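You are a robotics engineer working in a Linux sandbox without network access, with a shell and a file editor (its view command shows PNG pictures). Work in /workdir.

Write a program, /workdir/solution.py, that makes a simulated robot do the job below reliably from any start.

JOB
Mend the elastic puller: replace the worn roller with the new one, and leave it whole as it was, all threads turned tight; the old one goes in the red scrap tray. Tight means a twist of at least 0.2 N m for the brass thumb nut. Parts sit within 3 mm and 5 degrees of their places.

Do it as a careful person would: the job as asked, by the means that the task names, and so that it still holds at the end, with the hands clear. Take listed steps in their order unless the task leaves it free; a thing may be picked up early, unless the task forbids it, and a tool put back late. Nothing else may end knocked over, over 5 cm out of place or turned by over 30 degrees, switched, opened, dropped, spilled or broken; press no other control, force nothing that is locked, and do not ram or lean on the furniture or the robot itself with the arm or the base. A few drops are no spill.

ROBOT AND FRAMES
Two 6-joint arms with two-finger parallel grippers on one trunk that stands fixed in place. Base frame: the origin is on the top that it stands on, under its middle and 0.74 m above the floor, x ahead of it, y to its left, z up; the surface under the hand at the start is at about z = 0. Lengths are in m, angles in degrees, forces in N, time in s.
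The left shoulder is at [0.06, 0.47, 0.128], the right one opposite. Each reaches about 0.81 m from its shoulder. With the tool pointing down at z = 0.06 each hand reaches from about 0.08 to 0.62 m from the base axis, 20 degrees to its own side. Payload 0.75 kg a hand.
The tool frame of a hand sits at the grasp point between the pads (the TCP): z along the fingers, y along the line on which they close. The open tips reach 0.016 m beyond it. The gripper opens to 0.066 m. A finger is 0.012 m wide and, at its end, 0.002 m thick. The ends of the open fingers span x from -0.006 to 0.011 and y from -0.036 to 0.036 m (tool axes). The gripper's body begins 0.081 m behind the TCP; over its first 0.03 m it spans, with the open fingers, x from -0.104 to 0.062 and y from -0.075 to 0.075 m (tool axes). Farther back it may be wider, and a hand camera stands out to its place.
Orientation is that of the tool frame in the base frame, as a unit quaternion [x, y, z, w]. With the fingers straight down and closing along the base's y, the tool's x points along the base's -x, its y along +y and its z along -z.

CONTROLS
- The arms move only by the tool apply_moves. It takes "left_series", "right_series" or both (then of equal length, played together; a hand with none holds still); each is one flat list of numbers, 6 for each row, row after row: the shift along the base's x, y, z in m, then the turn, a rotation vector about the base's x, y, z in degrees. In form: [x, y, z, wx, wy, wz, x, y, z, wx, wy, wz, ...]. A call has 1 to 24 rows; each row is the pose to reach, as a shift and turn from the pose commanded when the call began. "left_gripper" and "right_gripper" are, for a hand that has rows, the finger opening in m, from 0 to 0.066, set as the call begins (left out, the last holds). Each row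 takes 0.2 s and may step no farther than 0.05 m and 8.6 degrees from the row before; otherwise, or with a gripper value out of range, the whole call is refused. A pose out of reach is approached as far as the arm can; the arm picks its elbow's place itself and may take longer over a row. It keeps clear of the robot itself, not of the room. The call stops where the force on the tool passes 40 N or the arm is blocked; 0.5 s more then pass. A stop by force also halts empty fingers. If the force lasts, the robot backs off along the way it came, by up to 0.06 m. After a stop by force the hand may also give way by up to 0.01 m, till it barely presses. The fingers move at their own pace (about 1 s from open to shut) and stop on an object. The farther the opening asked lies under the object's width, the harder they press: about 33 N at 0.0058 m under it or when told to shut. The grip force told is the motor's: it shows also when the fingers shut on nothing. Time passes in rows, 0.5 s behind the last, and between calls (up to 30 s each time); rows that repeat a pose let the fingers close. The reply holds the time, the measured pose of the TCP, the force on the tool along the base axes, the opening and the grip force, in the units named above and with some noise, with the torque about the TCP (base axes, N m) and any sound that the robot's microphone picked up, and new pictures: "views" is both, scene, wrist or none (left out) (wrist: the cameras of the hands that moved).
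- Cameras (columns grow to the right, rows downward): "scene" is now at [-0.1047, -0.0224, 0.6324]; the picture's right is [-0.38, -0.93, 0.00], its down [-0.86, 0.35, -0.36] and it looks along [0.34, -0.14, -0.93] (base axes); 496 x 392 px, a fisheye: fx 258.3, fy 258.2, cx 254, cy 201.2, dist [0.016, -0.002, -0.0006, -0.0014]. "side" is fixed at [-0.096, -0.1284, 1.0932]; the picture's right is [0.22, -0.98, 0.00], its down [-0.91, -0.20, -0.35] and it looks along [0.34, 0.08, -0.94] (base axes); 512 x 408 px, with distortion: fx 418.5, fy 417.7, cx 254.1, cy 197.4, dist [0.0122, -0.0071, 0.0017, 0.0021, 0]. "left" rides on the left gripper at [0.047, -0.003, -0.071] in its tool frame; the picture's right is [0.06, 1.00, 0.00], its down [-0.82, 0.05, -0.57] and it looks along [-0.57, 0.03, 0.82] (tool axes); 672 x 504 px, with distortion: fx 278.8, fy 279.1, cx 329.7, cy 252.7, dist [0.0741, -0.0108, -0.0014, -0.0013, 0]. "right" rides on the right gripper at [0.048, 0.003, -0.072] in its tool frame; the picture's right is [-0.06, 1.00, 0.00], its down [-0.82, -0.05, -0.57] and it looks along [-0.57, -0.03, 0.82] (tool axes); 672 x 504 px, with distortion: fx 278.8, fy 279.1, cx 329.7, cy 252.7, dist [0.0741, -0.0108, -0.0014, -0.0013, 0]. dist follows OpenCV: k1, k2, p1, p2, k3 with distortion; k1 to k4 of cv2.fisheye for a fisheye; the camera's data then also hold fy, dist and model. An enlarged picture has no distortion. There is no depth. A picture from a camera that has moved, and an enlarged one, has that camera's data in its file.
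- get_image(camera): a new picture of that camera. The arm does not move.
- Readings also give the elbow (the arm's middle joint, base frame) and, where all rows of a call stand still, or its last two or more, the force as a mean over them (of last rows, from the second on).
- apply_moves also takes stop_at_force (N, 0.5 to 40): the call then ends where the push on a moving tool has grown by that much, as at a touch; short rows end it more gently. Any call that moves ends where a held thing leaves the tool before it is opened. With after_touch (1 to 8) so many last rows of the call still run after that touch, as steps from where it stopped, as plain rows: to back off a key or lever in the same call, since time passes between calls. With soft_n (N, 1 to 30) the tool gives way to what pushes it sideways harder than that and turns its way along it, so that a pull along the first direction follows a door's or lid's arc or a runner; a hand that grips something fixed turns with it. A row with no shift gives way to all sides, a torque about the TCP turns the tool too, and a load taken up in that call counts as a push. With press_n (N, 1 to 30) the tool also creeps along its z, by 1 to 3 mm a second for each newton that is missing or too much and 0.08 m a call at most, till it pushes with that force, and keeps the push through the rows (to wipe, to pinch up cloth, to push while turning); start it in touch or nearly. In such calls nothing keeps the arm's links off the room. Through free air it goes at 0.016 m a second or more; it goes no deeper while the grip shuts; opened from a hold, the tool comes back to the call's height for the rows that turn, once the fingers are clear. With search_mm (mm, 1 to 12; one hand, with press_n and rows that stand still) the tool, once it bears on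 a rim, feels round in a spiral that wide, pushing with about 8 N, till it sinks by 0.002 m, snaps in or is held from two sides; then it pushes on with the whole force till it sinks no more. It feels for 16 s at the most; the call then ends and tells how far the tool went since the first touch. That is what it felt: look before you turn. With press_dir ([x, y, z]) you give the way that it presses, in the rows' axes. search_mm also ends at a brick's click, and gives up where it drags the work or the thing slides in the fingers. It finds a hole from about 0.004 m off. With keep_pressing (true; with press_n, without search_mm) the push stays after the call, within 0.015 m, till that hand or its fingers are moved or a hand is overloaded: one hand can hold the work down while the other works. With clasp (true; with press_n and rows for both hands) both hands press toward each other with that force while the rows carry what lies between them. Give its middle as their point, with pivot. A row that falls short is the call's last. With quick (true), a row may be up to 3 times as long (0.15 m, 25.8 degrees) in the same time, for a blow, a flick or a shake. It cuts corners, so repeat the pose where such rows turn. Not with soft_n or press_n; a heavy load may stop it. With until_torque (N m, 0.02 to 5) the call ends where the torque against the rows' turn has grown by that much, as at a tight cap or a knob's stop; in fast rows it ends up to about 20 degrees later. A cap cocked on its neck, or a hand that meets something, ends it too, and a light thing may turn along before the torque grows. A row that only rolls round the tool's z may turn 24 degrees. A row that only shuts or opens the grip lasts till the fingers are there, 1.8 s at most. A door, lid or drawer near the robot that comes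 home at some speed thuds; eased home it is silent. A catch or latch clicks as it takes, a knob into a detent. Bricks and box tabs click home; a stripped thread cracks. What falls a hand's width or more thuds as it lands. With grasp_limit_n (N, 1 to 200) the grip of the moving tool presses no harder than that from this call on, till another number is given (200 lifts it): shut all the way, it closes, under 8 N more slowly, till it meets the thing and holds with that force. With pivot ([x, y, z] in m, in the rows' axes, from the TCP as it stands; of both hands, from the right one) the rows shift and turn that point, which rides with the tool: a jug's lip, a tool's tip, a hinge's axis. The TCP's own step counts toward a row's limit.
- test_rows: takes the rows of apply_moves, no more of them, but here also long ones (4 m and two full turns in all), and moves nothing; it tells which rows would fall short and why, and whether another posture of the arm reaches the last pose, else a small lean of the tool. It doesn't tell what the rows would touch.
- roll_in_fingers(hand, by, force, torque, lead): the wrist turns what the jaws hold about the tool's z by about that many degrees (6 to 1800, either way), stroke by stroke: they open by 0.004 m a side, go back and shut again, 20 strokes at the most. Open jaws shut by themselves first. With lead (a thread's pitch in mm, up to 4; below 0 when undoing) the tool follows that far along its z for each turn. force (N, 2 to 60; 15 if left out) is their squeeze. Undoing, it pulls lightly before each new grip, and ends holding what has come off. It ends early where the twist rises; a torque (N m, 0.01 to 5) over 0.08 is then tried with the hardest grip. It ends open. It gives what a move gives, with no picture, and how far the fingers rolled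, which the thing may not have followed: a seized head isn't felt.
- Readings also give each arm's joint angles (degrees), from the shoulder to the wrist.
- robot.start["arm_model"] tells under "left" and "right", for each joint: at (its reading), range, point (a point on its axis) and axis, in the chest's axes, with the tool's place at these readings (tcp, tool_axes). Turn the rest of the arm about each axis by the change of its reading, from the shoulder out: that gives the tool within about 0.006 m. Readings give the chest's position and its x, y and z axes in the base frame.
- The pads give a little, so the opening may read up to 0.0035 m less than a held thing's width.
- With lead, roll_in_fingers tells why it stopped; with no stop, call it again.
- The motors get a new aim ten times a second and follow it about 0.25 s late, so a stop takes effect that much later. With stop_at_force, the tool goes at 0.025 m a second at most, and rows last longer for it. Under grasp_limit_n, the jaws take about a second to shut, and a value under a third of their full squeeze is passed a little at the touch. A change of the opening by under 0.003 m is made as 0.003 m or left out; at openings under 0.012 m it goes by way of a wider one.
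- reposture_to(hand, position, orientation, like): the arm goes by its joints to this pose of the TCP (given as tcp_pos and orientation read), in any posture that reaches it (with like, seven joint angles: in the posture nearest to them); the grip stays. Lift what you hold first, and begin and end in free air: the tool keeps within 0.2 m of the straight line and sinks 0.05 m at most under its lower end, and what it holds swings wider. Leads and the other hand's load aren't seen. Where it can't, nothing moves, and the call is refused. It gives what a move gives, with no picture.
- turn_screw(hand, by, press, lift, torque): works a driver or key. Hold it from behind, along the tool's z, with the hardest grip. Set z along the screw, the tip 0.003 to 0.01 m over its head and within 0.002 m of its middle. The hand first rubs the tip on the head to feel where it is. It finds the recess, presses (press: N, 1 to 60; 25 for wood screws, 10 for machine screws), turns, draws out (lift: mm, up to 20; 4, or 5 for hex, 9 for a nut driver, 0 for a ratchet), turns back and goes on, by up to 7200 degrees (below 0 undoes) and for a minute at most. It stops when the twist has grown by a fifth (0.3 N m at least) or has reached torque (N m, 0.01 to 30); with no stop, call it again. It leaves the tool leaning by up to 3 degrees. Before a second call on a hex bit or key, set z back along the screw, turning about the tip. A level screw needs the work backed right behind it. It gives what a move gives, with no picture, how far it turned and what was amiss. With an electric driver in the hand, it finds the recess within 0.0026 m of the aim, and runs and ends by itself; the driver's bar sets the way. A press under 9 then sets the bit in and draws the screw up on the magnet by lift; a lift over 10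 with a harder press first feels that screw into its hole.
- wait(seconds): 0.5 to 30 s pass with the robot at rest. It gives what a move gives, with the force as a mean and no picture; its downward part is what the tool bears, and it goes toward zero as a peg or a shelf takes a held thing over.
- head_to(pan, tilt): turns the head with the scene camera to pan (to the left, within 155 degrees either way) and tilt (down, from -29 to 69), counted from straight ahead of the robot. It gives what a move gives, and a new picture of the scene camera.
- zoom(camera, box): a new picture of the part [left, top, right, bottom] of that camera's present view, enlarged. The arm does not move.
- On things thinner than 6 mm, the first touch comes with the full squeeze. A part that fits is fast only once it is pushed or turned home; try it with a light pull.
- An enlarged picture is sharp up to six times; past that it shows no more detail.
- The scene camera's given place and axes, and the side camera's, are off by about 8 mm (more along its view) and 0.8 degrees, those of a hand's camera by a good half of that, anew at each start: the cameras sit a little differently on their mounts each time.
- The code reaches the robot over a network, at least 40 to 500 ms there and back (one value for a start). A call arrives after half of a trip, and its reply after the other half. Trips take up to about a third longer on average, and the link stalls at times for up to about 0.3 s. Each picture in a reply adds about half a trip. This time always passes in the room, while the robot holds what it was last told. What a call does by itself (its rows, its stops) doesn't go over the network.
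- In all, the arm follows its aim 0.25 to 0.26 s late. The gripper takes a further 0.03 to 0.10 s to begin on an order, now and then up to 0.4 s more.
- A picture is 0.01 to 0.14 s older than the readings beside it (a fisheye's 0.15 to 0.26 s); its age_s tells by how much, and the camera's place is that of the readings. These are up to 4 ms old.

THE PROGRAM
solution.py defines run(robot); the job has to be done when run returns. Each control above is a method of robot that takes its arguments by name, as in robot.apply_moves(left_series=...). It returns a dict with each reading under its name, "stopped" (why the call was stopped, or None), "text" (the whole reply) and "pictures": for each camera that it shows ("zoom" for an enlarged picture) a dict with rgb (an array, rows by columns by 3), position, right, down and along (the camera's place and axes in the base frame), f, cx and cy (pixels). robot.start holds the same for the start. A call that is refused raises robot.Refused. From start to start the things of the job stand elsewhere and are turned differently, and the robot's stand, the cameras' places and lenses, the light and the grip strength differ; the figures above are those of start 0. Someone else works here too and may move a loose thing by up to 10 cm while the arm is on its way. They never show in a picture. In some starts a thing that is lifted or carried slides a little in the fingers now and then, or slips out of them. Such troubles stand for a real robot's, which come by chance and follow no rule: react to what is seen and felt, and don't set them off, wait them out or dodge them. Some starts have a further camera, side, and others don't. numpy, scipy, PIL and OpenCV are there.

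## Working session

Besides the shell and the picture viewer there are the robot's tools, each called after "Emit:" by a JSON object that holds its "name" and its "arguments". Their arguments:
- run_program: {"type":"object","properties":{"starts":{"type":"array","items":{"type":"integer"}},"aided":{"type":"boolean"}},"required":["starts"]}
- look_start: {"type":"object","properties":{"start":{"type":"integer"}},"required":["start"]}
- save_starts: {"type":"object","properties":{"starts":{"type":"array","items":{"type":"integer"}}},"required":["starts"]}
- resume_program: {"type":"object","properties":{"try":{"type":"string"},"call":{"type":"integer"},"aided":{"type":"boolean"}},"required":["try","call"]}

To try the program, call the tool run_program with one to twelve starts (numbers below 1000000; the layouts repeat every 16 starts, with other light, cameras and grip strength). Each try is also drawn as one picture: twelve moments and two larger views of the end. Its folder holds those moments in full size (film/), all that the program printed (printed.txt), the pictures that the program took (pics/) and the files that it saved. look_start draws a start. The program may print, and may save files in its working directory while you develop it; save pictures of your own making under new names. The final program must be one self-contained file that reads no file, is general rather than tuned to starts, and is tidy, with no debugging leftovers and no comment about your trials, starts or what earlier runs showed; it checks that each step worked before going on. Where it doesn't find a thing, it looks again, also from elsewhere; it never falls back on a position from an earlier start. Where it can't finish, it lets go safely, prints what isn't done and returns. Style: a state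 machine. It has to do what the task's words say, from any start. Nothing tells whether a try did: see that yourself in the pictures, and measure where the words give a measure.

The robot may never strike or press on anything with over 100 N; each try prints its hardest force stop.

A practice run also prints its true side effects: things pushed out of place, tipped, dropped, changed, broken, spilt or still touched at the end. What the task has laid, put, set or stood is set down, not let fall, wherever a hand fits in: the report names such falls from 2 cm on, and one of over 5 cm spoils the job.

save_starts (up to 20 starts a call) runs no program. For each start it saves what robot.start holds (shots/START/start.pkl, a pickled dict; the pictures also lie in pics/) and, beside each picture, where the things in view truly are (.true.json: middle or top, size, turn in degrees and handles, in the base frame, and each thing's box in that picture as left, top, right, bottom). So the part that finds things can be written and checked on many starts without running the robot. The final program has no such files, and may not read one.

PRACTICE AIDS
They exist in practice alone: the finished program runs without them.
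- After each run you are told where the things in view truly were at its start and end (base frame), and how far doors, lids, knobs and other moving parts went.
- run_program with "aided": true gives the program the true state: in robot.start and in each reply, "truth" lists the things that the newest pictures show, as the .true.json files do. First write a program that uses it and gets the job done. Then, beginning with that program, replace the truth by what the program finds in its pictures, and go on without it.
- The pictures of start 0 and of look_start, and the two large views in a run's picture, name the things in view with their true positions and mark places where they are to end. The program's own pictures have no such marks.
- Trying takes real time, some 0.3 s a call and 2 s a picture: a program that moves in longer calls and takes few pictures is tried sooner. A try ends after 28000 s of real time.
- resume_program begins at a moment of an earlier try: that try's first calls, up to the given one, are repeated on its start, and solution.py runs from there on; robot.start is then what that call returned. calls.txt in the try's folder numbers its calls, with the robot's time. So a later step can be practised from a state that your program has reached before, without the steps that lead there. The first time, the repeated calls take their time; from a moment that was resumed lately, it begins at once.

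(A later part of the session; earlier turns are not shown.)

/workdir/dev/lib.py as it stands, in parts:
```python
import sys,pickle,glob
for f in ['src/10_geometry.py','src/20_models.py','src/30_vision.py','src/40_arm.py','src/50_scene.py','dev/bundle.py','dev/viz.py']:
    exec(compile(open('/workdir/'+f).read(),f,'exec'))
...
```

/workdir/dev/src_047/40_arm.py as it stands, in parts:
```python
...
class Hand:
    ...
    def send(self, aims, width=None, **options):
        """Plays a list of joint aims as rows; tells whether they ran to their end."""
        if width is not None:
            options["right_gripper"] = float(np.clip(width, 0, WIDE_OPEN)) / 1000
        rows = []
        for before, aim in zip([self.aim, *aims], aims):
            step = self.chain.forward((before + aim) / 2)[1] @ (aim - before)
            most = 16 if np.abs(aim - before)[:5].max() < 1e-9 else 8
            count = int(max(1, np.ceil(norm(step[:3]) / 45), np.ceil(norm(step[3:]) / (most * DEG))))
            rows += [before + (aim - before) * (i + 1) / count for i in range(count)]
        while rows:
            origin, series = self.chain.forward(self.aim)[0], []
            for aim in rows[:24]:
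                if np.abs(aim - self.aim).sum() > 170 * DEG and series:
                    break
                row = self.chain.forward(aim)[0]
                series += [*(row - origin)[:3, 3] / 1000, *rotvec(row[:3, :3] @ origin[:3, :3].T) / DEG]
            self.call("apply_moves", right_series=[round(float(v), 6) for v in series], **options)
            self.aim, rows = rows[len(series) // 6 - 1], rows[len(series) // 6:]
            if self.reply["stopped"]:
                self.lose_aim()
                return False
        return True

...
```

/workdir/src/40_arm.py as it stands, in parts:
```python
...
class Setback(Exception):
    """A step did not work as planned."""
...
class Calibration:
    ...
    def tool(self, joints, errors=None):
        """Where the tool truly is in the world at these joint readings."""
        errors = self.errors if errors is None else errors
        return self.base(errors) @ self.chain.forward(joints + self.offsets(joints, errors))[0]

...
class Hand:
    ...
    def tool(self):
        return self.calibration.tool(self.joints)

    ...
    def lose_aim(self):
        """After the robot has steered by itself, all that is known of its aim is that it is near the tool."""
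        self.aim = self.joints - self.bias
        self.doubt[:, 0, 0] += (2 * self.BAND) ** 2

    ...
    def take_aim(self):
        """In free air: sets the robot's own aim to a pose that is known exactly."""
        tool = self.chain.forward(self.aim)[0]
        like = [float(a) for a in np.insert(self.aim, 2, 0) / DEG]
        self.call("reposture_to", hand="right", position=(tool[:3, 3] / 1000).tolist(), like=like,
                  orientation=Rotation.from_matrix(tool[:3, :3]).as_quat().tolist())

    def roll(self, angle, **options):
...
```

```bash
cd /workdir && python3 - <<'E'
p='src/40_arm.py';s=open(p).read()
old='''                  orientation=Rotation.from_matrix(tool[:3, :3]).as_quat().tolist())
'''
new=old+'''        if self.reply["stopped"]:
            self.lose_aim()
            raise Setback(f"the hand is not in free air: {self.reply['stopped']}")
'''
assert s.count(old)==1;s=s.replace(old,new);open(p,'w').write(s)
E
./build.sh final && cp -r src dev/src_052 && wc -l solution.py && head -40 solution.py && grep -nE "open\(|pickle|imwrite|truth|TODO" solution.py; cat dev/anom.py
```

```text
2153 solution.py
from copy import copy
from itertools import combinations, product

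import cv2
import numpy as np
from scipy.spatial import ConvexHull, cKDTree
from scipy.spatial.transform import Rotation

# ---------------------------------------------------------------- geometry
# Lengths are in mm, poses are 4x4 matrices, small motions are [shift, rotation vector].

DEG = np.pi / 180
DOWN = np.diag([-1.0, 1.0, -1.0])
UP = np.array([0.0, 0.0, 1.0])
norm = np.linalg.norm


def rot(vector):
    return cv2.Rodrigues(np.asarray(vector, float))[0]


def rotvec(matrix):
    return Rotation.from_matrix(matrix).as_rotvec()


def pose(place=(0, 0, 0), turn=np.eye(3)):
    out = np.eye(4)
    out[:3, :3], out[:3, 3] = turn, place
    return out


def inv(frame):
    return pose(-frame[:3, :3].T @ frame[:3, 3], frame[:3, :3].T)


def carry(frame, points):
    return np.asarray(points, float) @ frame[:3, :3].T + frame[:3, 3]


def upright(x, y, z=0.0, yaw=0.0):
1559:    def way_into_the_open(self, part):
1594:            shift = rot(UP * turn * DEG) @ self.way_into_the_open(part)
import sys,re,glob,numpy as np
# prints only unusual lines of the logs
for run in sys.argv[1:]:
  for f in sorted(glob.glob(f'/workdir/runs/{run}*/log.txt')):
    print('####',f.split('/')[-2]);state=''
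    for l in open(f):
        l=l.rstrip();v=[float(x) for x in re.findall(r'-?\d+\.?\d*',l)]
        show=False
        if l.startswith('== END'): print('  ',l,state[state.find('t='):])
        elif l.startswith('=='): state=l
        elif l.startswith('  held'): show=v[0]<0.6 or max(map(abs,v[4:7]))>1.3 or max(map(abs,v[7:10]))>1.5
        elif l.startswith('  locate'): show=v[0]<0.62 or max(map(abs,v[5:8]))>3.5
        elif l.startswith('  slide False'): show=True
        elif l.startswith('  go False'): show=max(map(abs,v[1:3]))>0.9 or abs(v[3])>2
        elif l.startswith('  !call'): show='pop' not in l and 'snap' not in l
        elif l.startswith('  turn_home'): show=0<v[0]<0.33
        elif l.startswith('  shake'): show=v[0]>2
        elif not l.startswith('  '): show=True
        elif l.startswith('  *'): show=True
        if show: print('  ',state[3:state.find('t=')],'|',l[:170])
```

Emit:
{"name": "run_program", "arguments": {"starts": [324,325,326,327,328,329,330,331,332,333,334,335]}}

```text
start 324: the program ran to its end; ended at 1500 s after 855 calls; force stops 0; side effects: none; picture: runs/052_start324/film.png
truly, at the start (base frame, m): new roller middle [0.21, -0.113, 0.013], turned 128.0 degrees; side flange middle [0.345, -0.11, 0.098], turned -90.0 degrees; bearing bridge middle [0.345, -0.11, 0.111], turned -90.0 degrees; brass thumb nut middle [0.345, -0.056, 0.125], turned -90.0 degrees; brass thumb nut middle [0.345, -0.164, 0.125], turned -90.0 degrees; hand wheel middle [0.345, -0.11, 0.128], turned -90.0 degrees; worn roller middle [0.345, -0.11, 0.079], turned -90.0 degrees; red scrap tray top [0.421, -0.199, 0.004], turned -91.0 degrees; cartridge heater middle [0.286, 0.425, 0.03], turned -90.0 degrees; cartridge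 heater middle [0.322, 0.425, 0.03], turned -90.0 degrees; cartridge heater middle [0.358, 0.425, 0.03], turned -90.0 degrees; scrap tray middle [0.421, -0.199, 0.015], turned -91.0 degrees; elastic puller leaflet middle [0.589, -0.249, 0.133], turned -92.0 degrees; cup die leaflet middle [0.604, 0.285, 0.133], turned -90.0 degrees; ceramic spacer middle [0.28, 0.16, 0.014], turned -90.0 degrees; ceramic spacer middle [0.335, 0.16, 0.014], turned -90.0 degrees
truly, at the end (base frame, m): new roller middle [0.345, -0.11, 0.079], turned 90.0 degrees; side flange middle [0.345, -0.11, 0.098], turned -86.0 degrees; bearing bridge middle [0.345, -0.11, 0.111], turned -90.0 degrees; brass thumb nut middle [0.345, -0.056, 0.125], turned 124.0 degrees; brass thumb nut middle [0.345, -0.164, 0.125], turned -74.0 degrees; hand wheel middle [0.345, -0.11, 0.128], turned -90.0 degrees; worn roller middle [0.42, -0.2, 0.017], turned -91.0 degrees; red scrap tray top [0.421, -0.199, 0.004], turned -91.0 degrees; cartridge heater middle [0.286, 0.425, 0.03], turned -90.0 degrees; cartridge heater middle [0.322, 0.425, 0.03], turned -90.0 degrees; cartridge heater middle [0.358, 0.425, 0.03], turned -90.0 degrees; scrap tray middle [0.421, -0.199, 0.015], turned -91.0 degrees; elastic puller leaflet middle [0.589, -0.249, 0.133], turned -92.0 degrees; cup die leaflet middle [0.604, 0.285, 0.133], turned -90.0 degrees; ceramic spacer middle [0.28, 0.16, 0.014], turned -90.0 degrees; ceramic spacer middle [0.335, 0.16, 0.014], turned -90.0 degrees
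pick_up: the flange is not where it was
screw_on: the thread of the left thumb nut did not catch
The puller is mended.

start 325: the program ran to its end; ended at 1405 s after 812 calls; force stops 0; side effects: none; picture: runs/052_start325/film.png
truly, at the start (base frame, m): new roller middle [0.211, 0.037, 0.013], turned -50.0 degrees; side flange middle [0.295, -0.11, 0.098], turned -90.0 degrees; bearing bridge middle [0.295, -0.11, 0.111], turned -90.0 degrees; brass thumb nut middle [0.295, -0.056, 0.125], turned -90.0 degrees; brass thumb nut middle [0.295, -0.164, 0.125], turned -90.0 degrees; hand wheel middle [0.295, -0.11, 0.128], turned -90.0 degrees; worn roller middle [0.295, -0.11, 0.079], turned -90.0 degrees; red scrap tray top [0.115, -0.154, 0.004], turned 18.0 degrees; elastic puller leaflet middle [0.491, -0.214, 0.133], turned -86.0 degrees; cartridge heater middle [0.308, 0.425, 0.03], turned -90.0 degrees; cartridge heater middle [0.272, 0.425, 0.03], turned -90.0 degrees; cartridge heater middle [0.236, 0.425, 0.03], turned -90.0 degrees; cup die leaflet middle [0.554, 0.285, 0.133], turned -90.0 degrees; scrap tray middle [0.115, -0.154, 0.015], turned 18.0 degrees; ceramic spacer middle [0.285, 0.16, 0.014], turned -90.0 degrees; ceramic spacer middle [0.23, 0.16, 0.014], turned -90.0 degrees
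truly, at the end (base frame, m): new roller middle [0.295, -0.11, 0.079], turned -90.0 degrees; side flange middle [0.295, -0.11, 0.098], turned -71.0 degrees; bearing bridge middle [0.295, -0.11, 0.111], turned -90.0 degrees; brass thumb nut middle [0.295, -0.056, 0.125], turned -9.0 degrees; brass thumb nut middle [0.295, -0.164, 0.125], turned 56.0 degrees; hand wheel middle [0.295, -0.11, 0.128], turned -91.0 degrees; worn roller middle [0.114, -0.152, 0.017], turned -11.0 degrees; red scrap tray top [0.115, -0.154, 0.004], turned 18.0 degrees; cartridge heater middle [0.308, 0.425, 0.03], turned -90.0 degrees; cartridge heater middle [0.272, 0.425, 0.03], turned -90.0 degrees; cartridge heater middle [0.236, 0.425, 0.03], turned -90.0 degrees; cup die leaflet middle [0.554, 0.285, 0.133], turned -90.0 degrees; elastic puller leaflet middle [0.491, -0.214, 0.133], turned -86.0 degrees; scrap tray middle [0.115, -0.154, 0.015], turned 18.0 degrees; ceramic spacer middle [0.285, 0.16, 0.014], turned -90.0 degrees; ceramic spacer middle [0.23, 0.16, 0.014], turned -90.0 degrees
The puller is mended.

start 326: the program ran to its end; ended at 1502 s after 812 calls; force stops 0; side effects: none; picture: runs/052_start326/film.png
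truly, at the start (base frame, m): new roller middle [0.191, -0.069, 0.013], turned 155.0 degrees; side flange middle [0.295, -0.11, 0.098], turned -90.0 degrees; bearing bridge middle [0.295, -0.11, 0.111], turned -90.0 degrees; brass thumb nut middle [0.295, -0.056, 0.125], turned -90.0 degrees; brass thumb nut middle [0.295, -0.164, 0.125], turned -90.0 degrees; hand wheel middle [0.295, -0.11, 0.128], turned -90.0 degrees; worn roller middle [0.295, -0.11, 0.079], turned -90.0 degrees; red scrap tray top [0.191, -0.21, 0.004], turned -89.0 degrees; cartridge heater middle [0.308, 0.425, 0.03], turned -90.0 degrees; cartridge heater middle [0.272, 0.425, 0.03], turned -90.0 degrees; cartridge heater middle [0.236, 0.425, 0.03], turned -90.0 degrees; elastic puller leaflet middle [0.524, -0.253, 0.133], turned -79.0 degrees; scrap tray middle [0.191, -0.21, 0.015], turned -89.0 degrees; cup die leaflet middle [0.554, 0.285, 0.133], turned -90.0 degrees; ceramic spacer middle [0.285, 0.16, 0.014], turned -90.0 degrees; ceramic spacer middle [0.23, 0.16, 0.014], turned -90.0 degrees
truly, at the end (base frame, m): new roller middle [0.295, -0.11, 0.079], turned 0.0 degrees; side flange middle [0.295, -0.11, 0.098], turned -90.0 degrees; bearing bridge middle [0.295, -0.11, 0.111], turned -90.0 degrees; brass thumb nut middle [0.295, -0.056, 0.125], turned 163.0 degrees; brass thumb nut middle [0.295, -0.164, 0.125], turned 132.0 degrees; hand wheel middle [0.295, -0.11, 0.128], turned -90.0 degrees; worn roller middle [0.193, -0.207, 0.017], turned -104.0 degrees; red scrap tray top [0.192, -0.209, 0.004], turned -89.0 degrees; cartridge heater middle [0.308, 0.425, 0.03], turned -90.0 degrees; cartridge heater middle [0.272, 0.425, 0.03], turned -90.0 degrees; cartridge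 heater middle [0.236, 0.425, 0.03], turned -90.0 degrees; scrap tray middle [0.192, -0.209, 0.015], turned -89.0 degrees; elastic puller leaflet middle [0.524, -0.253, 0.133], turned -79.0 degrees; cup die leaflet middle [0.554, 0.285, 0.133], turned -90.0 degrees; ceramic spacer middle [0.285, 0.16, 0.014], turned -90.0 degrees; ceramic spacer middle [0.23, 0.16, 0.014], turned -90.0 degrees
The puller is mended.

start 327: the program ran to its end; ended at 1440 s after 848 calls; force stops 0; side effects: none; picture: runs/052_start327/film.png
truly, at the start (base frame, m): new roller middle [0.145, -0.023, 0.013], turned -51.0 degrees; side flange middle [0.295, -0.11, 0.098], turned -90.0 degrees; bearing bridge middle [0.295, -0.11, 0.111], turned -90.0 degrees; brass thumb nut middle [0.295, -0.056, 0.125], turned -90.0 degrees; brass thumb nut middle [0.295, -0.164, 0.125], turned -90.0 degrees; hand wheel middle [0.295, -0.11, 0.128], turned -90.0 degrees; worn roller middle [0.295, -0.11, 0.079], turned -90.0 degrees; red scrap tray top [0.141, -0.189, 0.004], turned -103.0 degrees; cartridge heater middle [0.308, 0.425, 0.03], turned -90.0 degrees; cartridge heater middle [0.272, 0.425, 0.03], turned -90.0 degrees; elastic puller leaflet middle [0.526, -0.296, 0.133], turned -92.0 degrees; cartridge heater middle [0.236, 0.425, 0.03], turned -90.0 degrees; cup die leaflet middle [0.554, 0.285, 0.133], turned -90.0 degrees; scrap tray middle [0.141, -0.189, 0.015], turned -103.0 degrees; ceramic spacer middle [0.285, 0.16, 0.014], turned -90.0 degrees; ceramic spacer middle [0.23, 0.16, 0.014], turned -90.0 degrees
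truly, at the end (base frame, m): new roller middle [0.295, -0.11, 0.079], turned -90.0 degrees; side flange middle [0.295, -0.11, 0.098], turned -78.0 degrees; bearing bridge middle [0.295, -0.11, 0.111], turned -90.0 degrees; brass thumb nut middle [0.295, -0.056, 0.125], turned -10.0 degrees; brass thumb nut middle [0.295, -0.164, 0.125], turned 31.0 degrees; hand wheel middle [0.295, -0.11, 0.128], turned -90.0 degrees; worn roller middle [0.141, -0.187, 0.017], turned -73.0 degrees; red scrap tray top [0.141, -0.189, 0.004], turned -103.0 degrees; cartridge heater middle [0.308, 0.425, 0.03], turned -90.0 degrees; cartridge heater middle [0.272, 0.425, 0.03], turned -90.0 degrees; cartridge heater middle [0.236, 0.425, 0.03], turned -90.0 degrees; cup die leaflet middle [0.554, 0.285, 0.133], turned -90.0 degrees; elastic puller leaflet middle [0.526, -0.296, 0.133], turned -92.0 degrees; scrap tray middle [0.141, -0.189, 0.015], turned -103.0 degrees; ceramic spacer middle [0.285, 0.16, 0.014], turned -90.0 degrees; ceramic spacer middle [0.23, 0.16, 0.014], turned -90.0 degrees
take_off: a move ended early: stopped in row 3 (right hand): the held thing left the tool; the commanded pose is now the measured one
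take_off: the left thumb nut was not seen in the fingers
take_off: a move ended early: stopped in row 5 (right hand): the held thing left the tool; the commanded pose is now the measured one
The puller is mended.

start 328: the program ran to its end; ended at 1688 s after 840 calls; force stops 0; side effects: none; picture: runs/052_start328/film.png
truly, at the start (base frame, m): new roller middle [0.17, -0.001, 0.013], turned -72.0 degrees; side flange middle [0.345, -0.11, 0.098], turned -90.0 degrees; bearing bridge middle [0.345, -0.11, 0.111], turned -90.0 degrees; brass thumb nut middle [0.345, -0.056, 0.125], turned -90.0 degrees; brass thumb nut middle [0.345, -0.164, 0.125], turned -90.0 degrees; hand wheel middle [0.345, -0.11, 0.128], turned -90.0 degrees; red scrap tray top [0.196, -0.232, 0.004], turned -169.0 degrees; cartridge heater middle [0.286, 0.425, 0.03], turned -90.0 degrees; cartridge heater middle [0.322, 0.425, 0.03], turned -90.0 degrees; cartridge heater middle [0.358, 0.425, 0.03], turned -90.0 degrees; elastic puller leaflet middle [0.538, -0.189, 0.133], turned -78.0 degrees; scrap tray middle [0.196, -0.232, 0.015], turned -169.0 degrees; cup die leaflet middle [0.604, 0.285, 0.133], turned -90.0 degrees; ceramic spacer middle [0.28, 0.16, 0.014], turned -90.0 degrees; ceramic spacer middle [0.335, 0.16, 0.014], turned -90.0 degrees
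truly, at the end (base frame, m): new roller middle [0.345, -0.11, 0.079], turned -90.0 degrees; side flange middle [0.345, -0.11, 0.098], turned -87.0 degrees; bearing bridge middle [0.345, -0.111, 0.111], turned -90.0 degrees; brass thumb nut middle [0.345, -0.056, 0.125], turned 26.0 degrees; brass thumb nut middle [0.345, -0.164, 0.125], turned 138.0 degrees; hand wheel middle [0.345, -0.11, 0.128], turned -91.0 degrees; worn roller middle [0.195, -0.233, 0.017], turned -18.0 degrees; red scrap tray top [0.196, -0.232, 0.004], turned -169.0 degrees; cartridge heater middle [0.286, 0.425, 0.03], turned -90.0 degrees; cartridge heater middle [0.322, 0.425, 0.03], turned -90.0 degrees; cartridge heater middle [0.358, 0.425, 0.03], turned -90.0 degrees; scrap tray middle [0.196, -0.232, 0.015], turned -169.0 degrees; elastic puller leaflet middle [0.538, -0.189, 0.133], turned -78.0 degrees; cup die leaflet middle [0.604, 0.285, 0.133], turned -90.0 degrees; ceramic spacer middle [0.28, 0.16, 0.014], turned -90.0 degrees; ceramic spacer middle [0.335, 0.16, 0.014], turned -90.0 degrees
The puller is mended.

start 329: the program ran to its end; ended at 1418 s after 817 calls; force stops 0; side effects: none; picture: runs/052_start329/film.png
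truly, at the start (base frame, m): new roller middle [0.271, 0.027, 0.013], turned 76.0 degrees; side flange middle [0.345, -0.11, 0.098], turned -90.0 degrees; bearing bridge middle [0.345, -0.11, 0.111], turned -90.0 degrees; brass thumb nut middle [0.345, -0.056, 0.125], turned -90.0 degrees; brass thumb nut middle [0.345, -0.164, 0.125], turned -90.0 degrees; hand wheel middle [0.345, -0.11, 0.128], turned -90.0 degrees; worn roller middle [0.345, -0.11, 0.079], turned -90.0 degrees; red scrap tray top [0.195, -0.135, 0.004], turned -162.0 degrees; cartridge heater middle [0.358, 0.425, 0.03], turned -90.0 degrees; cartridge heater middle [0.322, 0.425, 0.03], turned -90.0 degrees; cartridge heater middle [0.286, 0.425, 0.03], turned -90.0 degrees; elastic puller leaflet middle [0.547, -0.304, 0.133], turned -86.0 degrees; scrap tray middle [0.195, -0.135, 0.015], turned -162.0 degrees; cup die leaflet middle [0.604, 0.285, 0.133], turned -90.0 degrees; ceramic spacer middle [0.335, 0.16, 0.014], turned -90.0 degrees; ceramic spacer middle [0.28, 0.16, 0.014], turned -90.0 degrees
truly, at the end (base frame, m): new roller middle [0.345, -0.11, 0.079], turned 179.0 degrees; side flange middle [0.345, -0.11, 0.098], turned -89.0 degrees; bearing bridge middle [0.345, -0.111, 0.111], turned -90.0 degrees; brass thumb nut middle [0.345, -0.056, 0.125], turned 127.0 degrees; brass thumb nut middle [0.345, -0.164, 0.125], turned 42.0 degrees; hand wheel middle [0.345, -0.11, 0.128], turned -91.0 degrees; worn roller middle [0.196, -0.135, 0.017], turned -11.0 degrees; red scrap tray top [0.195, -0.134, 0.004], turned -162.0 degrees; cartridge heater middle [0.358, 0.425, 0.03], turned -90.0 degrees; cartridge heater middle [0.322, 0.425, 0.03], turned -90.0 degrees;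 cartridge heater middle [0.286, 0.425, 0.03], turned -90.0 degrees; cup die leaflet middle [0.604, 0.285, 0.133], turned -90.0 degrees; elastic puller leaflet middle [0.547, -0.304, 0.133], turned -86.0 degrees; scrap tray middle [0.195, -0.134, 0.015], turned -162.0 degrees; ceramic spacer middle [0.335, 0.16, 0.014], turned -90.0 degrees; ceramic spacer middle [0.28, 0.16, 0.014], turned -90.0 degrees
The puller is mended.

start 330: the program ran to its end; ended at 1519 s after 794 calls; force stops 0; side effects: none; picture: runs/052_start330/film.png
truly, at the start (base frame, m): new roller middle [0.302, 0.017, 0.013], turned 67.0 degrees; side flange middle [0.295, -0.11, 0.098], turned -90.0 degrees; bearing bridge middle [0.295, -0.11, 0.111], turned -90.0 degrees; brass thumb nut middle [0.295, -0.056, 0.125], turned -90.0 degrees; brass thumb nut middle [0.295, -0.164, 0.125], turned -90.0 degrees; hand wheel middle [0.295, -0.11, 0.128], turned -90.0 degrees; worn roller middle [0.295, -0.11, 0.079], turned -90.0 degrees; red scrap tray top [0.118, -0.124, 0.004], turned -97.0 degrees; elastic puller leaflet middle [0.48, -0.238, 0.133], turned -95.0 degrees; cartridge heater middle [0.308, 0.425, 0.03], turned -90.0 degrees; cartridge heater middle [0.272, 0.425, 0.03], turned -90.0 degrees; cartridge heater middle [0.236, 0.425, 0.03], turned -90.0 degrees; cup die leaflet middle [0.554, 0.285, 0.133], turned -90.0 degrees; scrap tray middle [0.118, -0.124, 0.015], turned -97.0 degrees; ceramic spacer middle [0.285, 0.16, 0.014], turned -90.0 degrees; ceramic spacer middle [0.23, 0.16, 0.014], turned -90.0 degrees
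truly, at the end (base frame, m): new roller middle [0.295, -0.11, 0.079], turned 91.0 degrees; side flange middle [0.295, -0.11, 0.098], turned -91.0 degrees; bearing bridge middle [0.295, -0.11, 0.111], turned -90.0 degrees; brass thumb nut middle [0.295, -0.056, 0.125], turned 85.0 degrees; brass thumb nut middle [0.295, -0.164, 0.125], turned 153.0 degrees; hand wheel middle [0.295, -0.11, 0.128], turned -91.0 degrees; worn roller middle [0.117, -0.124, 0.017], turned -52.0 degrees; red scrap tray top [0.118, -0.124, 0.004], turned -97.0 degrees; cartridge heater middle [0.308, 0.425, 0.03], turned -90.0 degrees; cartridge heater middle [0.272, 0.425, 0.03], turned -90.0 degrees; cartridge heater middle [0.236, 0.425, 0.03], turned -90.0 degrees; cup die leaflet middle [0.554, 0.285, 0.133], turned -90.0 degrees; elastic puller leaflet middle [0.48, -0.238, 0.133], turned -95.0 degrees; scrap tray middle [0.118, -0.124, 0.015], turned -97.0 degrees; ceramic spacer middle [0.285, 0.16, 0.014], turned -90.0 degrees; ceramic spacer middle [0.23, 0.16, 0.014], turned -90.0 degrees
The puller is mended.

start 331: the program ran to its end; ended at 1296 s after 759 calls; force stops 0; side effects: none; picture: runs/052_start331/film.png
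truly, at the start (base frame, m): new roller middle [0.183, -0.017, 0.013], turned -24.0 degrees; side flange middle [0.245, -0.16, 0.098], turned -90.0 degrees; bearing bridge middle [0.245, -0.16, 0.111], turned -90.0 degrees; brass thumb nut middle [0.245, -0.106, 0.125], turned -90.0 degrees; brass thumb nut middle [0.245, -0.214, 0.125], turned -90.0 degrees; hand wheel middle [0.245, -0.16, 0.128], turned -90.0 degrees; worn roller middle [0.245, -0.16, 0.079], turned -90.0 degrees; red scrap tray top [0.079, -0.199, 0.004], turned -93.0 degrees; elastic puller leaflet middle [0.434, -0.33, 0.133], turned -92.0 degrees; cartridge heater middle [0.258, 0.375, 0.03], turned -90.0 degrees; cartridge heater middle [0.222, 0.375, 0.03], turned -90.0 degrees; cup die leaflet middle [0.504, 0.235, 0.133], turned -90.0 degrees; cartridge heater middle [0.186, 0.375, 0.03], turned -90.0 degrees; scrap tray middle [0.079, -0.199, 0.015], turned -93.0 degrees; blue-tipped underwire middle [0.42, 0.86, 0.066], turned -90.0 degrees; blue-tipped underwire middle [0.464, 0.86, 0.066], turned -90.0 degrees
truly, at the end (base frame, m): new roller middle [0.245, -0.16, 0.079], turned -90.0 degrees; side flange middle [0.245, -0.16, 0.098], turned -89.0 degrees; bearing bridge middle [0.245, -0.16, 0.111], turned -91.0 degrees; brass thumb nut middle [0.245, -0.106, 0.125], turned 138.0 degrees; brass thumb nut middle [0.245, -0.214, 0.125], turned 125.0 degrees; hand wheel middle [0.245, -0.16, 0.128], turned -91.0 degrees; worn roller middle [0.079, -0.198, 0.017], turned -63.0 degrees; red scrap tray top [0.079, -0.199, 0.004], turned -93.0 degrees; elastic puller leaflet middle [0.434, -0.33, 0.133], turned -92.0 degrees; cartridge heater middle [0.258, 0.375, 0.03], turned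 -90.0 degrees; cartridge heater middle [0.222, 0.375, 0.03], turned -90.0 degrees; cup die leaflet middle [0.504, 0.235, 0.133], turned -90.0 degrees; cartridge heater middle [0.186, 0.375, 0.03], turned -90.0 degrees; scrap tray middle [0.079, -0.199, 0.015], turned -93.0 degrees; blue-tipped underwire middle [0.42, 0.86, 0.066], turned -90.0 degrees; blue-tipped underwire middle [0.464, 0.86, 0.066], turned -90.0 degrees
The puller is mended.

start 332: the program ran to its end; ended at 1560 s after 787 calls; force stops 0; side effects: none; picture: runs/052_start332/film.png
truly, at the start (base frame, m): new roller middle [0.197, -0.062, 0.013], turned 23.0 degrees; side flange middle [0.345, -0.16, 0.098], turned -90.0 degrees; bearing bridge middle [0.345, -0.16, 0.111], turned -90.0 degrees; brass thumb nut middle [0.345, -0.106, 0.125], turned -90.0 degrees; brass thumb nut middle [0.345, -0.214, 0.125], turned -90.0 degrees; hand wheel middle [0.345, -0.16, 0.128], turned -90.0 degrees; worn roller middle [0.345, -0.16, 0.079], turned -90.0 degrees; red scrap tray top [0.218, -0.206, 0.004], turned -20.0 degrees; cartridge heater middle [0.358, 0.375, 0.03], turned -90.0 degrees; cartridge heater middle [0.322, 0.375, 0.03], turned -90.0 degrees; cartridge heater middle [0.286, 0.375, 0.03], turned -90.0 degrees; elastic puller leaflet middle [0.538, -0.262, 0.133], turned -99.0 degrees; cup die leaflet middle [0.604, 0.235, 0.133], turned -90.0 degrees; scrap tray middle [0.218, -0.206, 0.015], turned -20.0 degrees
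truly, at the end (base frame, m): new roller middle [0.345, -0.16, 0.079], turned 0.0 degrees; side flange middle [0.345, -0.16, 0.098], turned 15.0 degrees; bearing bridge middle [0.345, -0.16, 0.111], turned -90.0 degrees; brass thumb nut middle [0.345, -0.106, 0.125], turned 122.0 degrees; brass thumb nut middle [0.345, -0.214, 0.125], turned 119.0 degrees; hand wheel middle [0.345, -0.16, 0.128], turned -90.0 degrees; worn roller middle [0.219, -0.205, 0.017], turned -50.0 degrees; red scrap tray top [0.219, -0.205, 0.004], turned -20.0 degrees; cartridge heater middle [0.358, 0.375, 0.03], turned -90.0 degrees; cartridge heater middle [0.322, 0.375, 0.03], turned -90.0 degrees; cartridge heater middle [0.286, 0.375, 0.03], turned -90.0 degrees; scrap tray middle [0.219, -0.205, 0.015], turned -20.0 degrees; elastic puller leaflet middle [0.538, -0.262, 0.133], turned -99.0 degrees; cup die leaflet middle [0.604, 0.235, 0.133], turned -90.0 degrees; blue-tipped underwire middle [0.304, 0.833, 0.062], turned -50.0 degrees
The puller is mended.

start 333: the program ran to its end; ended at 1445 s after 801 calls; force stops 0; side effects: none; picture: runs/052_start333/film.png
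truly, at the start (base frame, m): new roller middle [0.2, -0.032, 0.013], turned -114.0 degrees; side flange middle [0.295, -0.11, 0.098], turned -90.0 degrees; bearing bridge middle [0.295, -0.11, 0.111], turned -90.0 degrees; brass thumb nut middle [0.295, -0.056, 0.125], turned -90.0 degrees; brass thumb nut middle [0.295, -0.164, 0.125], turned -90.0 degrees; hand wheel middle [0.295, -0.11, 0.128], turned -90.0 degrees; worn roller middle [0.295, -0.11, 0.079], turned -90.0 degrees; red scrap tray top [0.116, -0.198, 0.004], turned -59.0 degrees; cartridge heater middle [0.308, 0.425, 0.03], turned -90.0 degrees; cartridge heater middle [0.272, 0.425, 0.03], turned -90.0 degrees; cartridge heater middle [0.236, 0.425, 0.03], turned -90.0 degrees; elastic puller leaflet middle [0.464, -0.231, 0.133], turned -91.0 degrees; cup die leaflet middle [0.554, 0.285, 0.133], turned -90.0 degrees; scrap tray middle [0.116, -0.198, 0.015], turned -59.0 degrees; ceramic spacer middle [0.285, 0.16, 0.014], turned -90.0 degrees; ceramic spacer middle [0.23, 0.16, 0.014], turned -90.0 degrees
truly, at the end (base frame, m): new roller middle [0.295, -0.11, 0.079], turned -91.0 degrees; side flange middle [0.295, -0.11, 0.098], turned -89.0 degrees; bearing bridge middle [0.295, -0.11, 0.111], turned -90.0 degrees; brass thumb nut middle [0.295, -0.056, 0.125], turned 131.0 degrees; brass thumb nut middle [0.295, -0.164, 0.125], turned 34.0 degrees; hand wheel middle [0.295, -0.11, 0.128], turned -90.0 degrees; worn roller middle [0.116, -0.196, 0.017], turned -43.0 degrees; red scrap tray top [0.116, -0.198, 0.004], turned -59.0 degrees; cartridge heater middle [0.308, 0.425, 0.03], turned -90.0 degrees; cartridge heater middle [0.272, 0.425, 0.03], turned -90.0 degrees; elastic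 puller leaflet middle [0.464, -0.231, 0.133], turned -91.0 degrees; cartridge heater middle [0.236, 0.425, 0.03], turned -90.0 degrees; scrap tray middle [0.116, -0.198, 0.015], turned -59.0 degrees; cup die leaflet middle [0.554, 0.285, 0.133], turned -90.0 degrees; ceramic spacer middle [0.285, 0.16, 0.014], turned -90.0 degrees; ceramic spacer middle [0.23, 0.16, 0.014], turned -90.0 degrees
The puller is mended.

start 334: the program ran to its end; ended at 1420 s after 742 calls; force stops 0; side effects: none; picture: runs/052_start334/film.png
truly, at the start (base frame, m): new roller middle [0.245, -0.224, 0.013], turned -55.0 degrees; side flange middle [0.295, -0.11, 0.098], turned -90.0 degrees; bearing bridge middle [0.295, -0.11, 0.111], turned -90.0 degrees; brass thumb nut middle [0.295, -0.056, 0.125], turned -90.0 degrees; brass thumb nut middle [0.295, -0.164, 0.125], turned -90.0 degrees; hand wheel middle [0.295, -0.11, 0.128], turned -90.0 degrees; worn roller middle [0.295, -0.11, 0.079], turned -90.0 degrees; red scrap tray top [0.129, -0.202, 0.004], turned 18.0 degrees; cartridge heater middle [0.308, 0.425, 0.03], turned -90.0 degrees; cartridge heater middle [0.272, 0.425, 0.03], turned -90.0 degrees; cartridge heater middle [0.236, 0.425, 0.03], turned -90.0 degrees; elastic puller leaflet middle [0.531, -0.275, 0.133], turned -81.0 degrees; scrap tray middle [0.129, -0.202, 0.015], turned 18.0 degrees; cup die leaflet middle [0.554, 0.285, 0.133], turned -90.0 degrees; ceramic spacer middle [0.285, 0.16, 0.014], turned -90.0 degrees; ceramic spacer middle [0.23, 0.16, 0.014], turned -90.0 degrees
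truly, at the end (base frame, m): new roller middle [0.295, -0.11, 0.079], turned 179.0 degrees; side flange middle [0.295, -0.11, 0.098], turned -75.0 degrees; bearing bridge middle [0.295, -0.111, 0.111], turned -90.0 degrees; brass thumb nut middle [0.295, -0.056, 0.125], turned 130.0 degrees; brass thumb nut middle [0.295, -0.164, 0.125], turned 135.0 degrees; hand wheel middle [0.295, -0.11, 0.128], turned -90.0 degrees; worn roller middle [0.13, -0.202, 0.017], turned -13.0 degrees; red scrap tray top [0.129, -0.202, 0.004], turned 18.0 degrees; cartridge heater middle [0.308, 0.425, 0.03], turned -90.0 degrees; cartridge heater middle [0.272, 0.425, 0.03], turned -90.0 degrees; cartridge heater middle [0.236, 0.425, 0.03], turned -90.0 degrees; elastic puller leaflet middle [0.531, -0.275, 0.133], turned -81.0 degrees; scrap tray middle [0.129, -0.202, 0.015], turned 18.0 degrees; cup die leaflet middle [0.554, 0.285, 0.133], turned -90.0 degrees; ceramic spacer middle [0.285, 0.16, 0.014], turned -90.0 degrees; ceramic spacer middle [0.23, 0.16, 0.014], turned -90.0 degrees
The puller is mended.

start 335: the program ran to its end; ended at 1500 s after 830 calls; force stops 0; side effects: none; picture: runs/052_start335/film.png
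truly, at the start (base frame, m): new roller middle [0.26, 0.03, 0.013], turned -92.0 degrees; side flange middle [0.295, -0.11, 0.098], turned -90.0 degrees; bearing bridge middle [0.295, -0.11, 0.111], turned -90.0 degrees; brass thumb nut middle [0.295, -0.056, 0.125], turned -90.0 degrees; brass thumb nut middle [0.295, -0.164, 0.125], turned -90.0 degrees; hand wheel middle [0.295, -0.11, 0.128], turned -90.0 degrees; worn roller middle [0.295, -0.11, 0.079], turned -90.0 degrees; red scrap tray top [0.162, -0.19, 0.004], turned -77.0 degrees; elastic puller leaflet middle [0.471, -0.293, 0.133], turned -83.0 degrees; cartridge heater middle [0.308, 0.425, 0.03], turned -90.0 degrees; cartridge heater middle [0.272, 0.425, 0.03], turned -90.0 degrees; cartridge heater middle [0.236, 0.425, 0.03], turned -90.0 degrees; cup die leaflet middle [0.554, 0.285, 0.133], turned -90.0 degrees; scrap tray middle [0.162, -0.19, 0.015], turned -77.0 degrees; ceramic spacer middle [0.285, 0.16, 0.014], turned -90.0 degrees
truly, at the end (base frame, m): new roller middle [0.295, -0.11, 0.079], turned 180.0 degrees; side flange middle [0.295, -0.11, 0.098], turned -80.0 degrees; bearing bridge middle [0.295, -0.111, 0.111], turned -91.0 degrees; brass thumb nut middle [0.295, -0.056, 0.125], turned 131.0 degrees; brass thumb nut middle [0.295, -0.164, 0.125], turned 88.0 degrees; hand wheel middle [0.295, -0.11, 0.128], turned -75.0 degrees; worn roller middle [0.162, -0.19, 0.017], turned -47.0 degrees; red scrap tray top [0.162, -0.19, 0.004], turned -77.0 degrees; cartridge heater middle [0.308, 0.425, 0.03], turned -90.0 degrees; elastic puller leaflet middle [0.471, -0.293, 0.133], turned -83.0 degrees; cartridge heater middle [0.272, 0.425, 0.03], turned -90.0 degrees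; cartridge heater middle [0.236, 0.425, 0.03], turned -90.0 degrees; cup die leaflet middle [0.554, 0.285, 0.133], turned -90.0 degrees; scrap tray middle [0.162, -0.19, 0.015], turned -77.0 degrees; ceramic spacer middle [0.285, 0.16, 0.014], turned -90.0 degrees
The puller is mended.
```

```bash
cd /workdir && cat src/*.py | diff - solution.py && echo same; sed -n 1,72p src/20_models.py; ls runs/052_start335 runs/052_start335/film | head -40
```

```text
same
# ---------------------------------------------------------------- the things, as they are made
# The world's frame is the puller's own: origin on the bench under the shaft, y along the bridge,
# the idler on the -x side. A loose thing has its origin in the middle of its underside.

STUD_Y, STUD_TOP, SHAFT_TOP, PLATE_TOP, PULLER_TOP = 54.0, 124.1, 130.0, 63.5, 137.0
TRAY_FLOOR = 4.0
STROKE_LEAD = 1.04
TIP, PAD_X, PAD_Z = 16.0, 3.7, 11.0
WIDE_OPEN = 66.0


def frame_shape():
    shape, xs, ys, feet, square = Shape(), (-51.55, 33.6), (-75.25, 75.25), (-46.0, 28.0), (-5.0, 5.0)
    shape.box(xs, ys, (54.4, PLATE_TOP)).rectangle(xs, ys, PLATE_TOP, 3, 2.5).rectangle(xs, ys, 54.4, 3, 3)
    shape.cylinder(10.9, PLATE_TOP, 89.9, -33.0, edges=["top"]).cylinder(8.0, PLATE_TOP, 65.3, edges=["top"])
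    shape.box(square, square, (65.3, 89.1)).rectangle(square, square, 89.1, 0.8, 1.5)
    shape.cylinder(3.9, 91.0, SHAFT_TOP - 1.5, edges=["sides"]).cylinder(2.83, SHAFT_TOP - 1.5, SHAFT_TOP, edges=["top"])
    for side in (-1, 1):
        shape.cylinder(2.65, PLATE_TOP, 94.0, -28.3, side * 44.0, edges=["top", "sides"])
        shape.cylinder(7.83, PLATE_TOP, 106.0, 0, side * STUD_Y, edges=["top", "sides"])
        shape.cylinder(3.82, 106.0, STUD_TOP - 1, 0, side * STUD_Y, edges=["sides"])
        shape.cylinder(3.02, STUD_TOP - 1, STUD_TOP, 0, side * STUD_Y, edges=["top"])
        shape.box(feet, (side * 68, side * 75.25), (0, 54.4)).box(feet, (side * 68, side * 94.1), (0, 4))
        shape.line((feet[0] + 2, side * 94.1, 4), (feet[1] - 2, side * 94.1, 4), 4)
        for x in feet:
            shape.line((x, side * 80, 4), (x, side * 93, 4), 4)
        for x in (-36.6, 16.0):
            shape.cylinder(5.0, 4, 9.7, x, side * 84.3, edges=[]).ring(2.15, 9.7, x, side * 84.3)
    return shape


def wheel_shape():
    shape = Shape(plain=True, marks=[0], enough=0.42).ring(4.3, 0)
    return shape.cylinder(14.86, 0, 16.5).cylinder(13.5, 16.5, 18, edges=["top"])


def nut_shape():
    shape = Shape().cylinder(7.5, 0, 8.2, edges=["foot", "sides"]).cylinder(12.67, 8.2, 17.7, edges=["foot", "sides"])
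    return shape.cylinder(12.5, 17.7, 18, edges=["top"]).ring(4.46, 18).ring(4.46, 0)


def bridge_shape():
    shape, xs, ys = Shape(), (-13, 13), (-68, 68)
    shape.box(xs, ys, (0, 10)).rectangle(xs, ys, 10, 7).rectangle(xs, ys, 0, 7)
    for z in (0, 10):
        shape.ring(4.36, z).ring(4.23, z, 0, STUD_Y).ring(4.23, z, 0, -STUD_Y)
    return shape


def flange_shape():
    shape = Shape(plain=True, enough=0.42).cylinder(23.0, 0.4, 11.3, edges=["foot", "sides"])
    return shape.cylinder(22.6, 0, 12, edges=["top"]).ring(4.5, 12).ring(4.5, 0)


def roller_shape(radius, edges):
    shape, bore = Shape().cylinder(radius, 0.5, 25.3, edges=edges), (-5.2, 5.2)
    for z in (0, 26):
        shape.ring(13.15, z).rectangle(bore, bore, z, 0.8, 1.0)
    return shape.cylinder(19.45, 0, 26, edges=["top"])


def tray_shape():
    shape, xs, ys = Shape(plain=True), (-54.7, 54.7), (-45.0, 45.0)
    shape.box(xs, ys, (0, 0.5)).rectangle(xs, ys, 30, 8, 3).rectangle(xs, ys, 0, 8, 4)
    for side in (-1, 1):
        shape.box((side * 52, side * 54.7), ys, (0, 30)).box(xs, (side * 42.3, side * 45), (0, 30))
    return shape


def finger_shape(width):
    shape = Shape()
    for side in (-1, 1):
runs/052_start335:
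calls.txt
film
film.png
pics
printed.txt
solution.py

runs/052_start335/film:
00_0s.png
01_43s.png
02_114s.png
03_172s.png
04_241s.png
05_373s.png
06_514s.png
07_783s.png
08_919s.png
09_1080s.png
10_1330s.png
11_1500s.png
```

View /workdir/runs/052_start335/film.png

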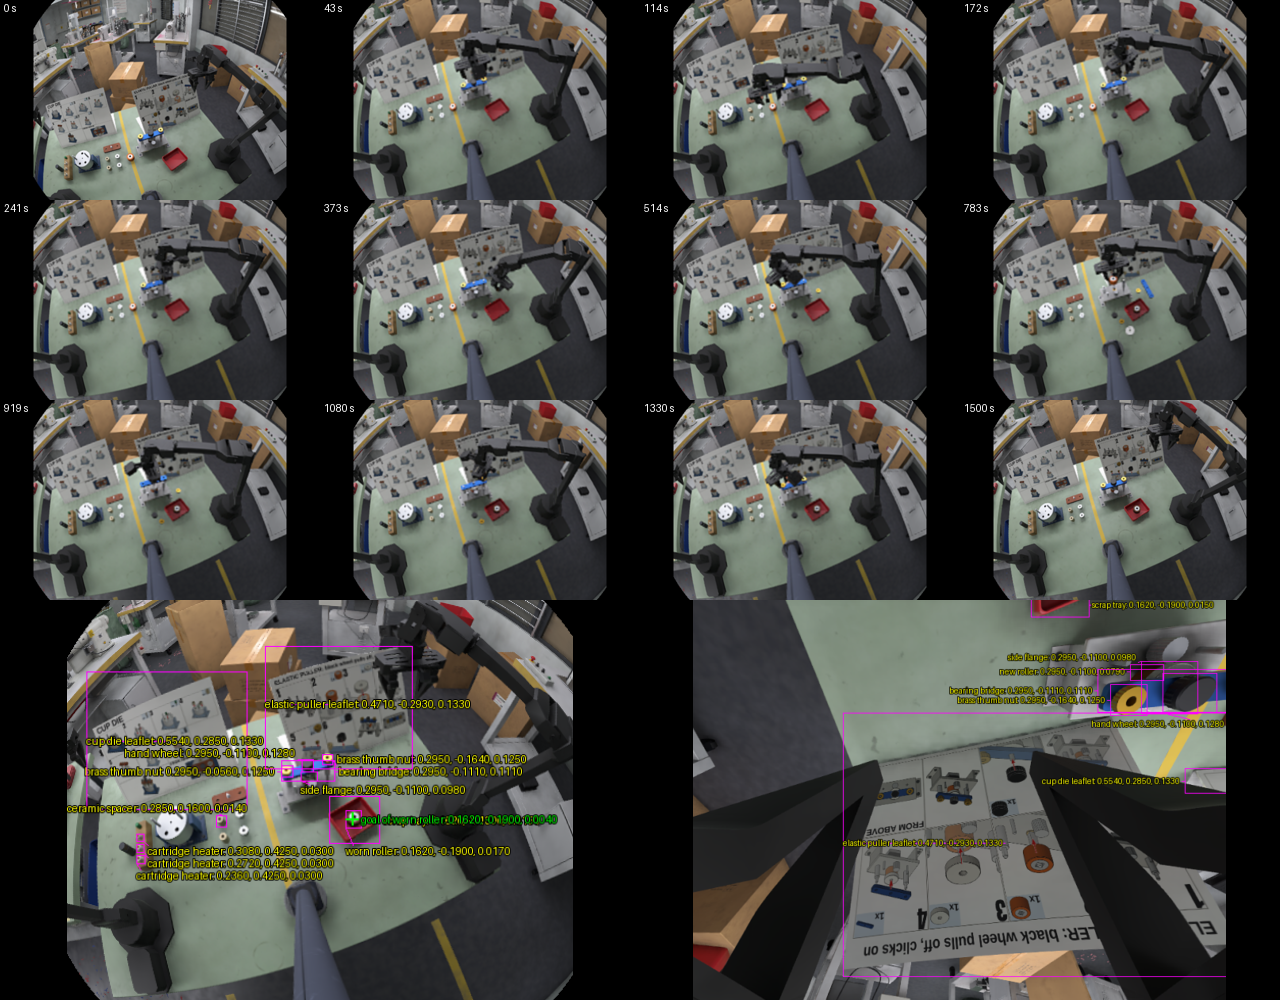

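View /workdir/runs/052_start327/film.png

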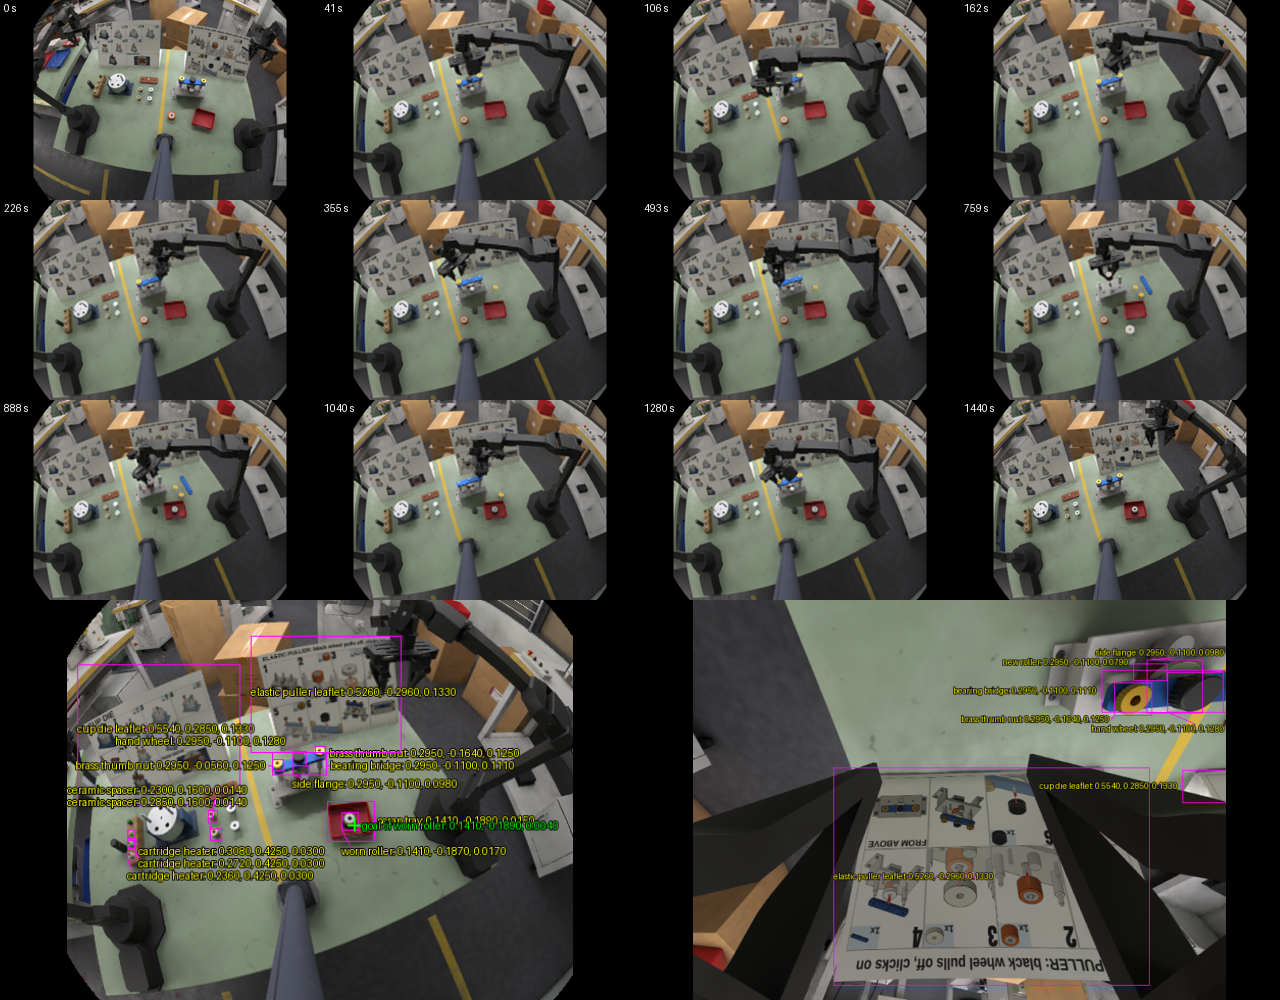

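```bash
cd /workdir && cmp solution.py runs/052_start335/solution.py && echo "identical to the tried file"; python3 - <<'E'
import ast,re,collections
s=open('solution.py').read();t=ast.parse(s)
words=collections.Counter(re.findall(r'\w+',s))
print('unused:',[n.name for n in ast.walk(t) if isinstance(n,(ast.FunctionDef,ast.ClassDef)) and words[n.name]<2 and not n.name.startswith('__')])
print('prints:',[l.strip()[:70] for l in s.split('\n') if 'print(' in l and 'footprint' not in l])
print('file use:',re.findall(r'\b(?:open|imread|imwrite|load|pickle)\(',s))
E
grep -niE "trial|debug|earlier run|start [0-9]|truth" solution.py; for d in runs/052_*; do echo "$d: $(tail -1 $d/printed.txt) ($(($(wc -l < $d/printed.txt)-1)) setbacks)"; done
```

```text
identical to the tried file
unused: []
prints: ['print(f"{self.state.__name__}: {setback}")', 'print("Not done: " + "; ".join(undone) + "." if undone else "The pulle']
file use: []
runs/052_start324: The puller is mended. (2 setbacks)
runs/052_start325: The puller is mended. (0 setbacks)
runs/052_start326: The puller is mended. (0 setbacks)
runs/052_start327: The puller is mended. (3 setbacks)
runs/052_start328: The puller is mended. (0 setbacks)
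runs/052_start329: The puller is mended. (0 setbacks)
runs/052_start330: The puller is mended. (0 setbacks)
runs/052_start331: The puller is mended. (0 setbacks)
runs/052_start332: The puller is mended. (0 setbacks)
runs/052_start333: The puller is mended. (0 setbacks)
runs/052_start334: The puller is mended. (0 setbacks)
runs/052_start335: The puller is mended. (0 setbacks)
```

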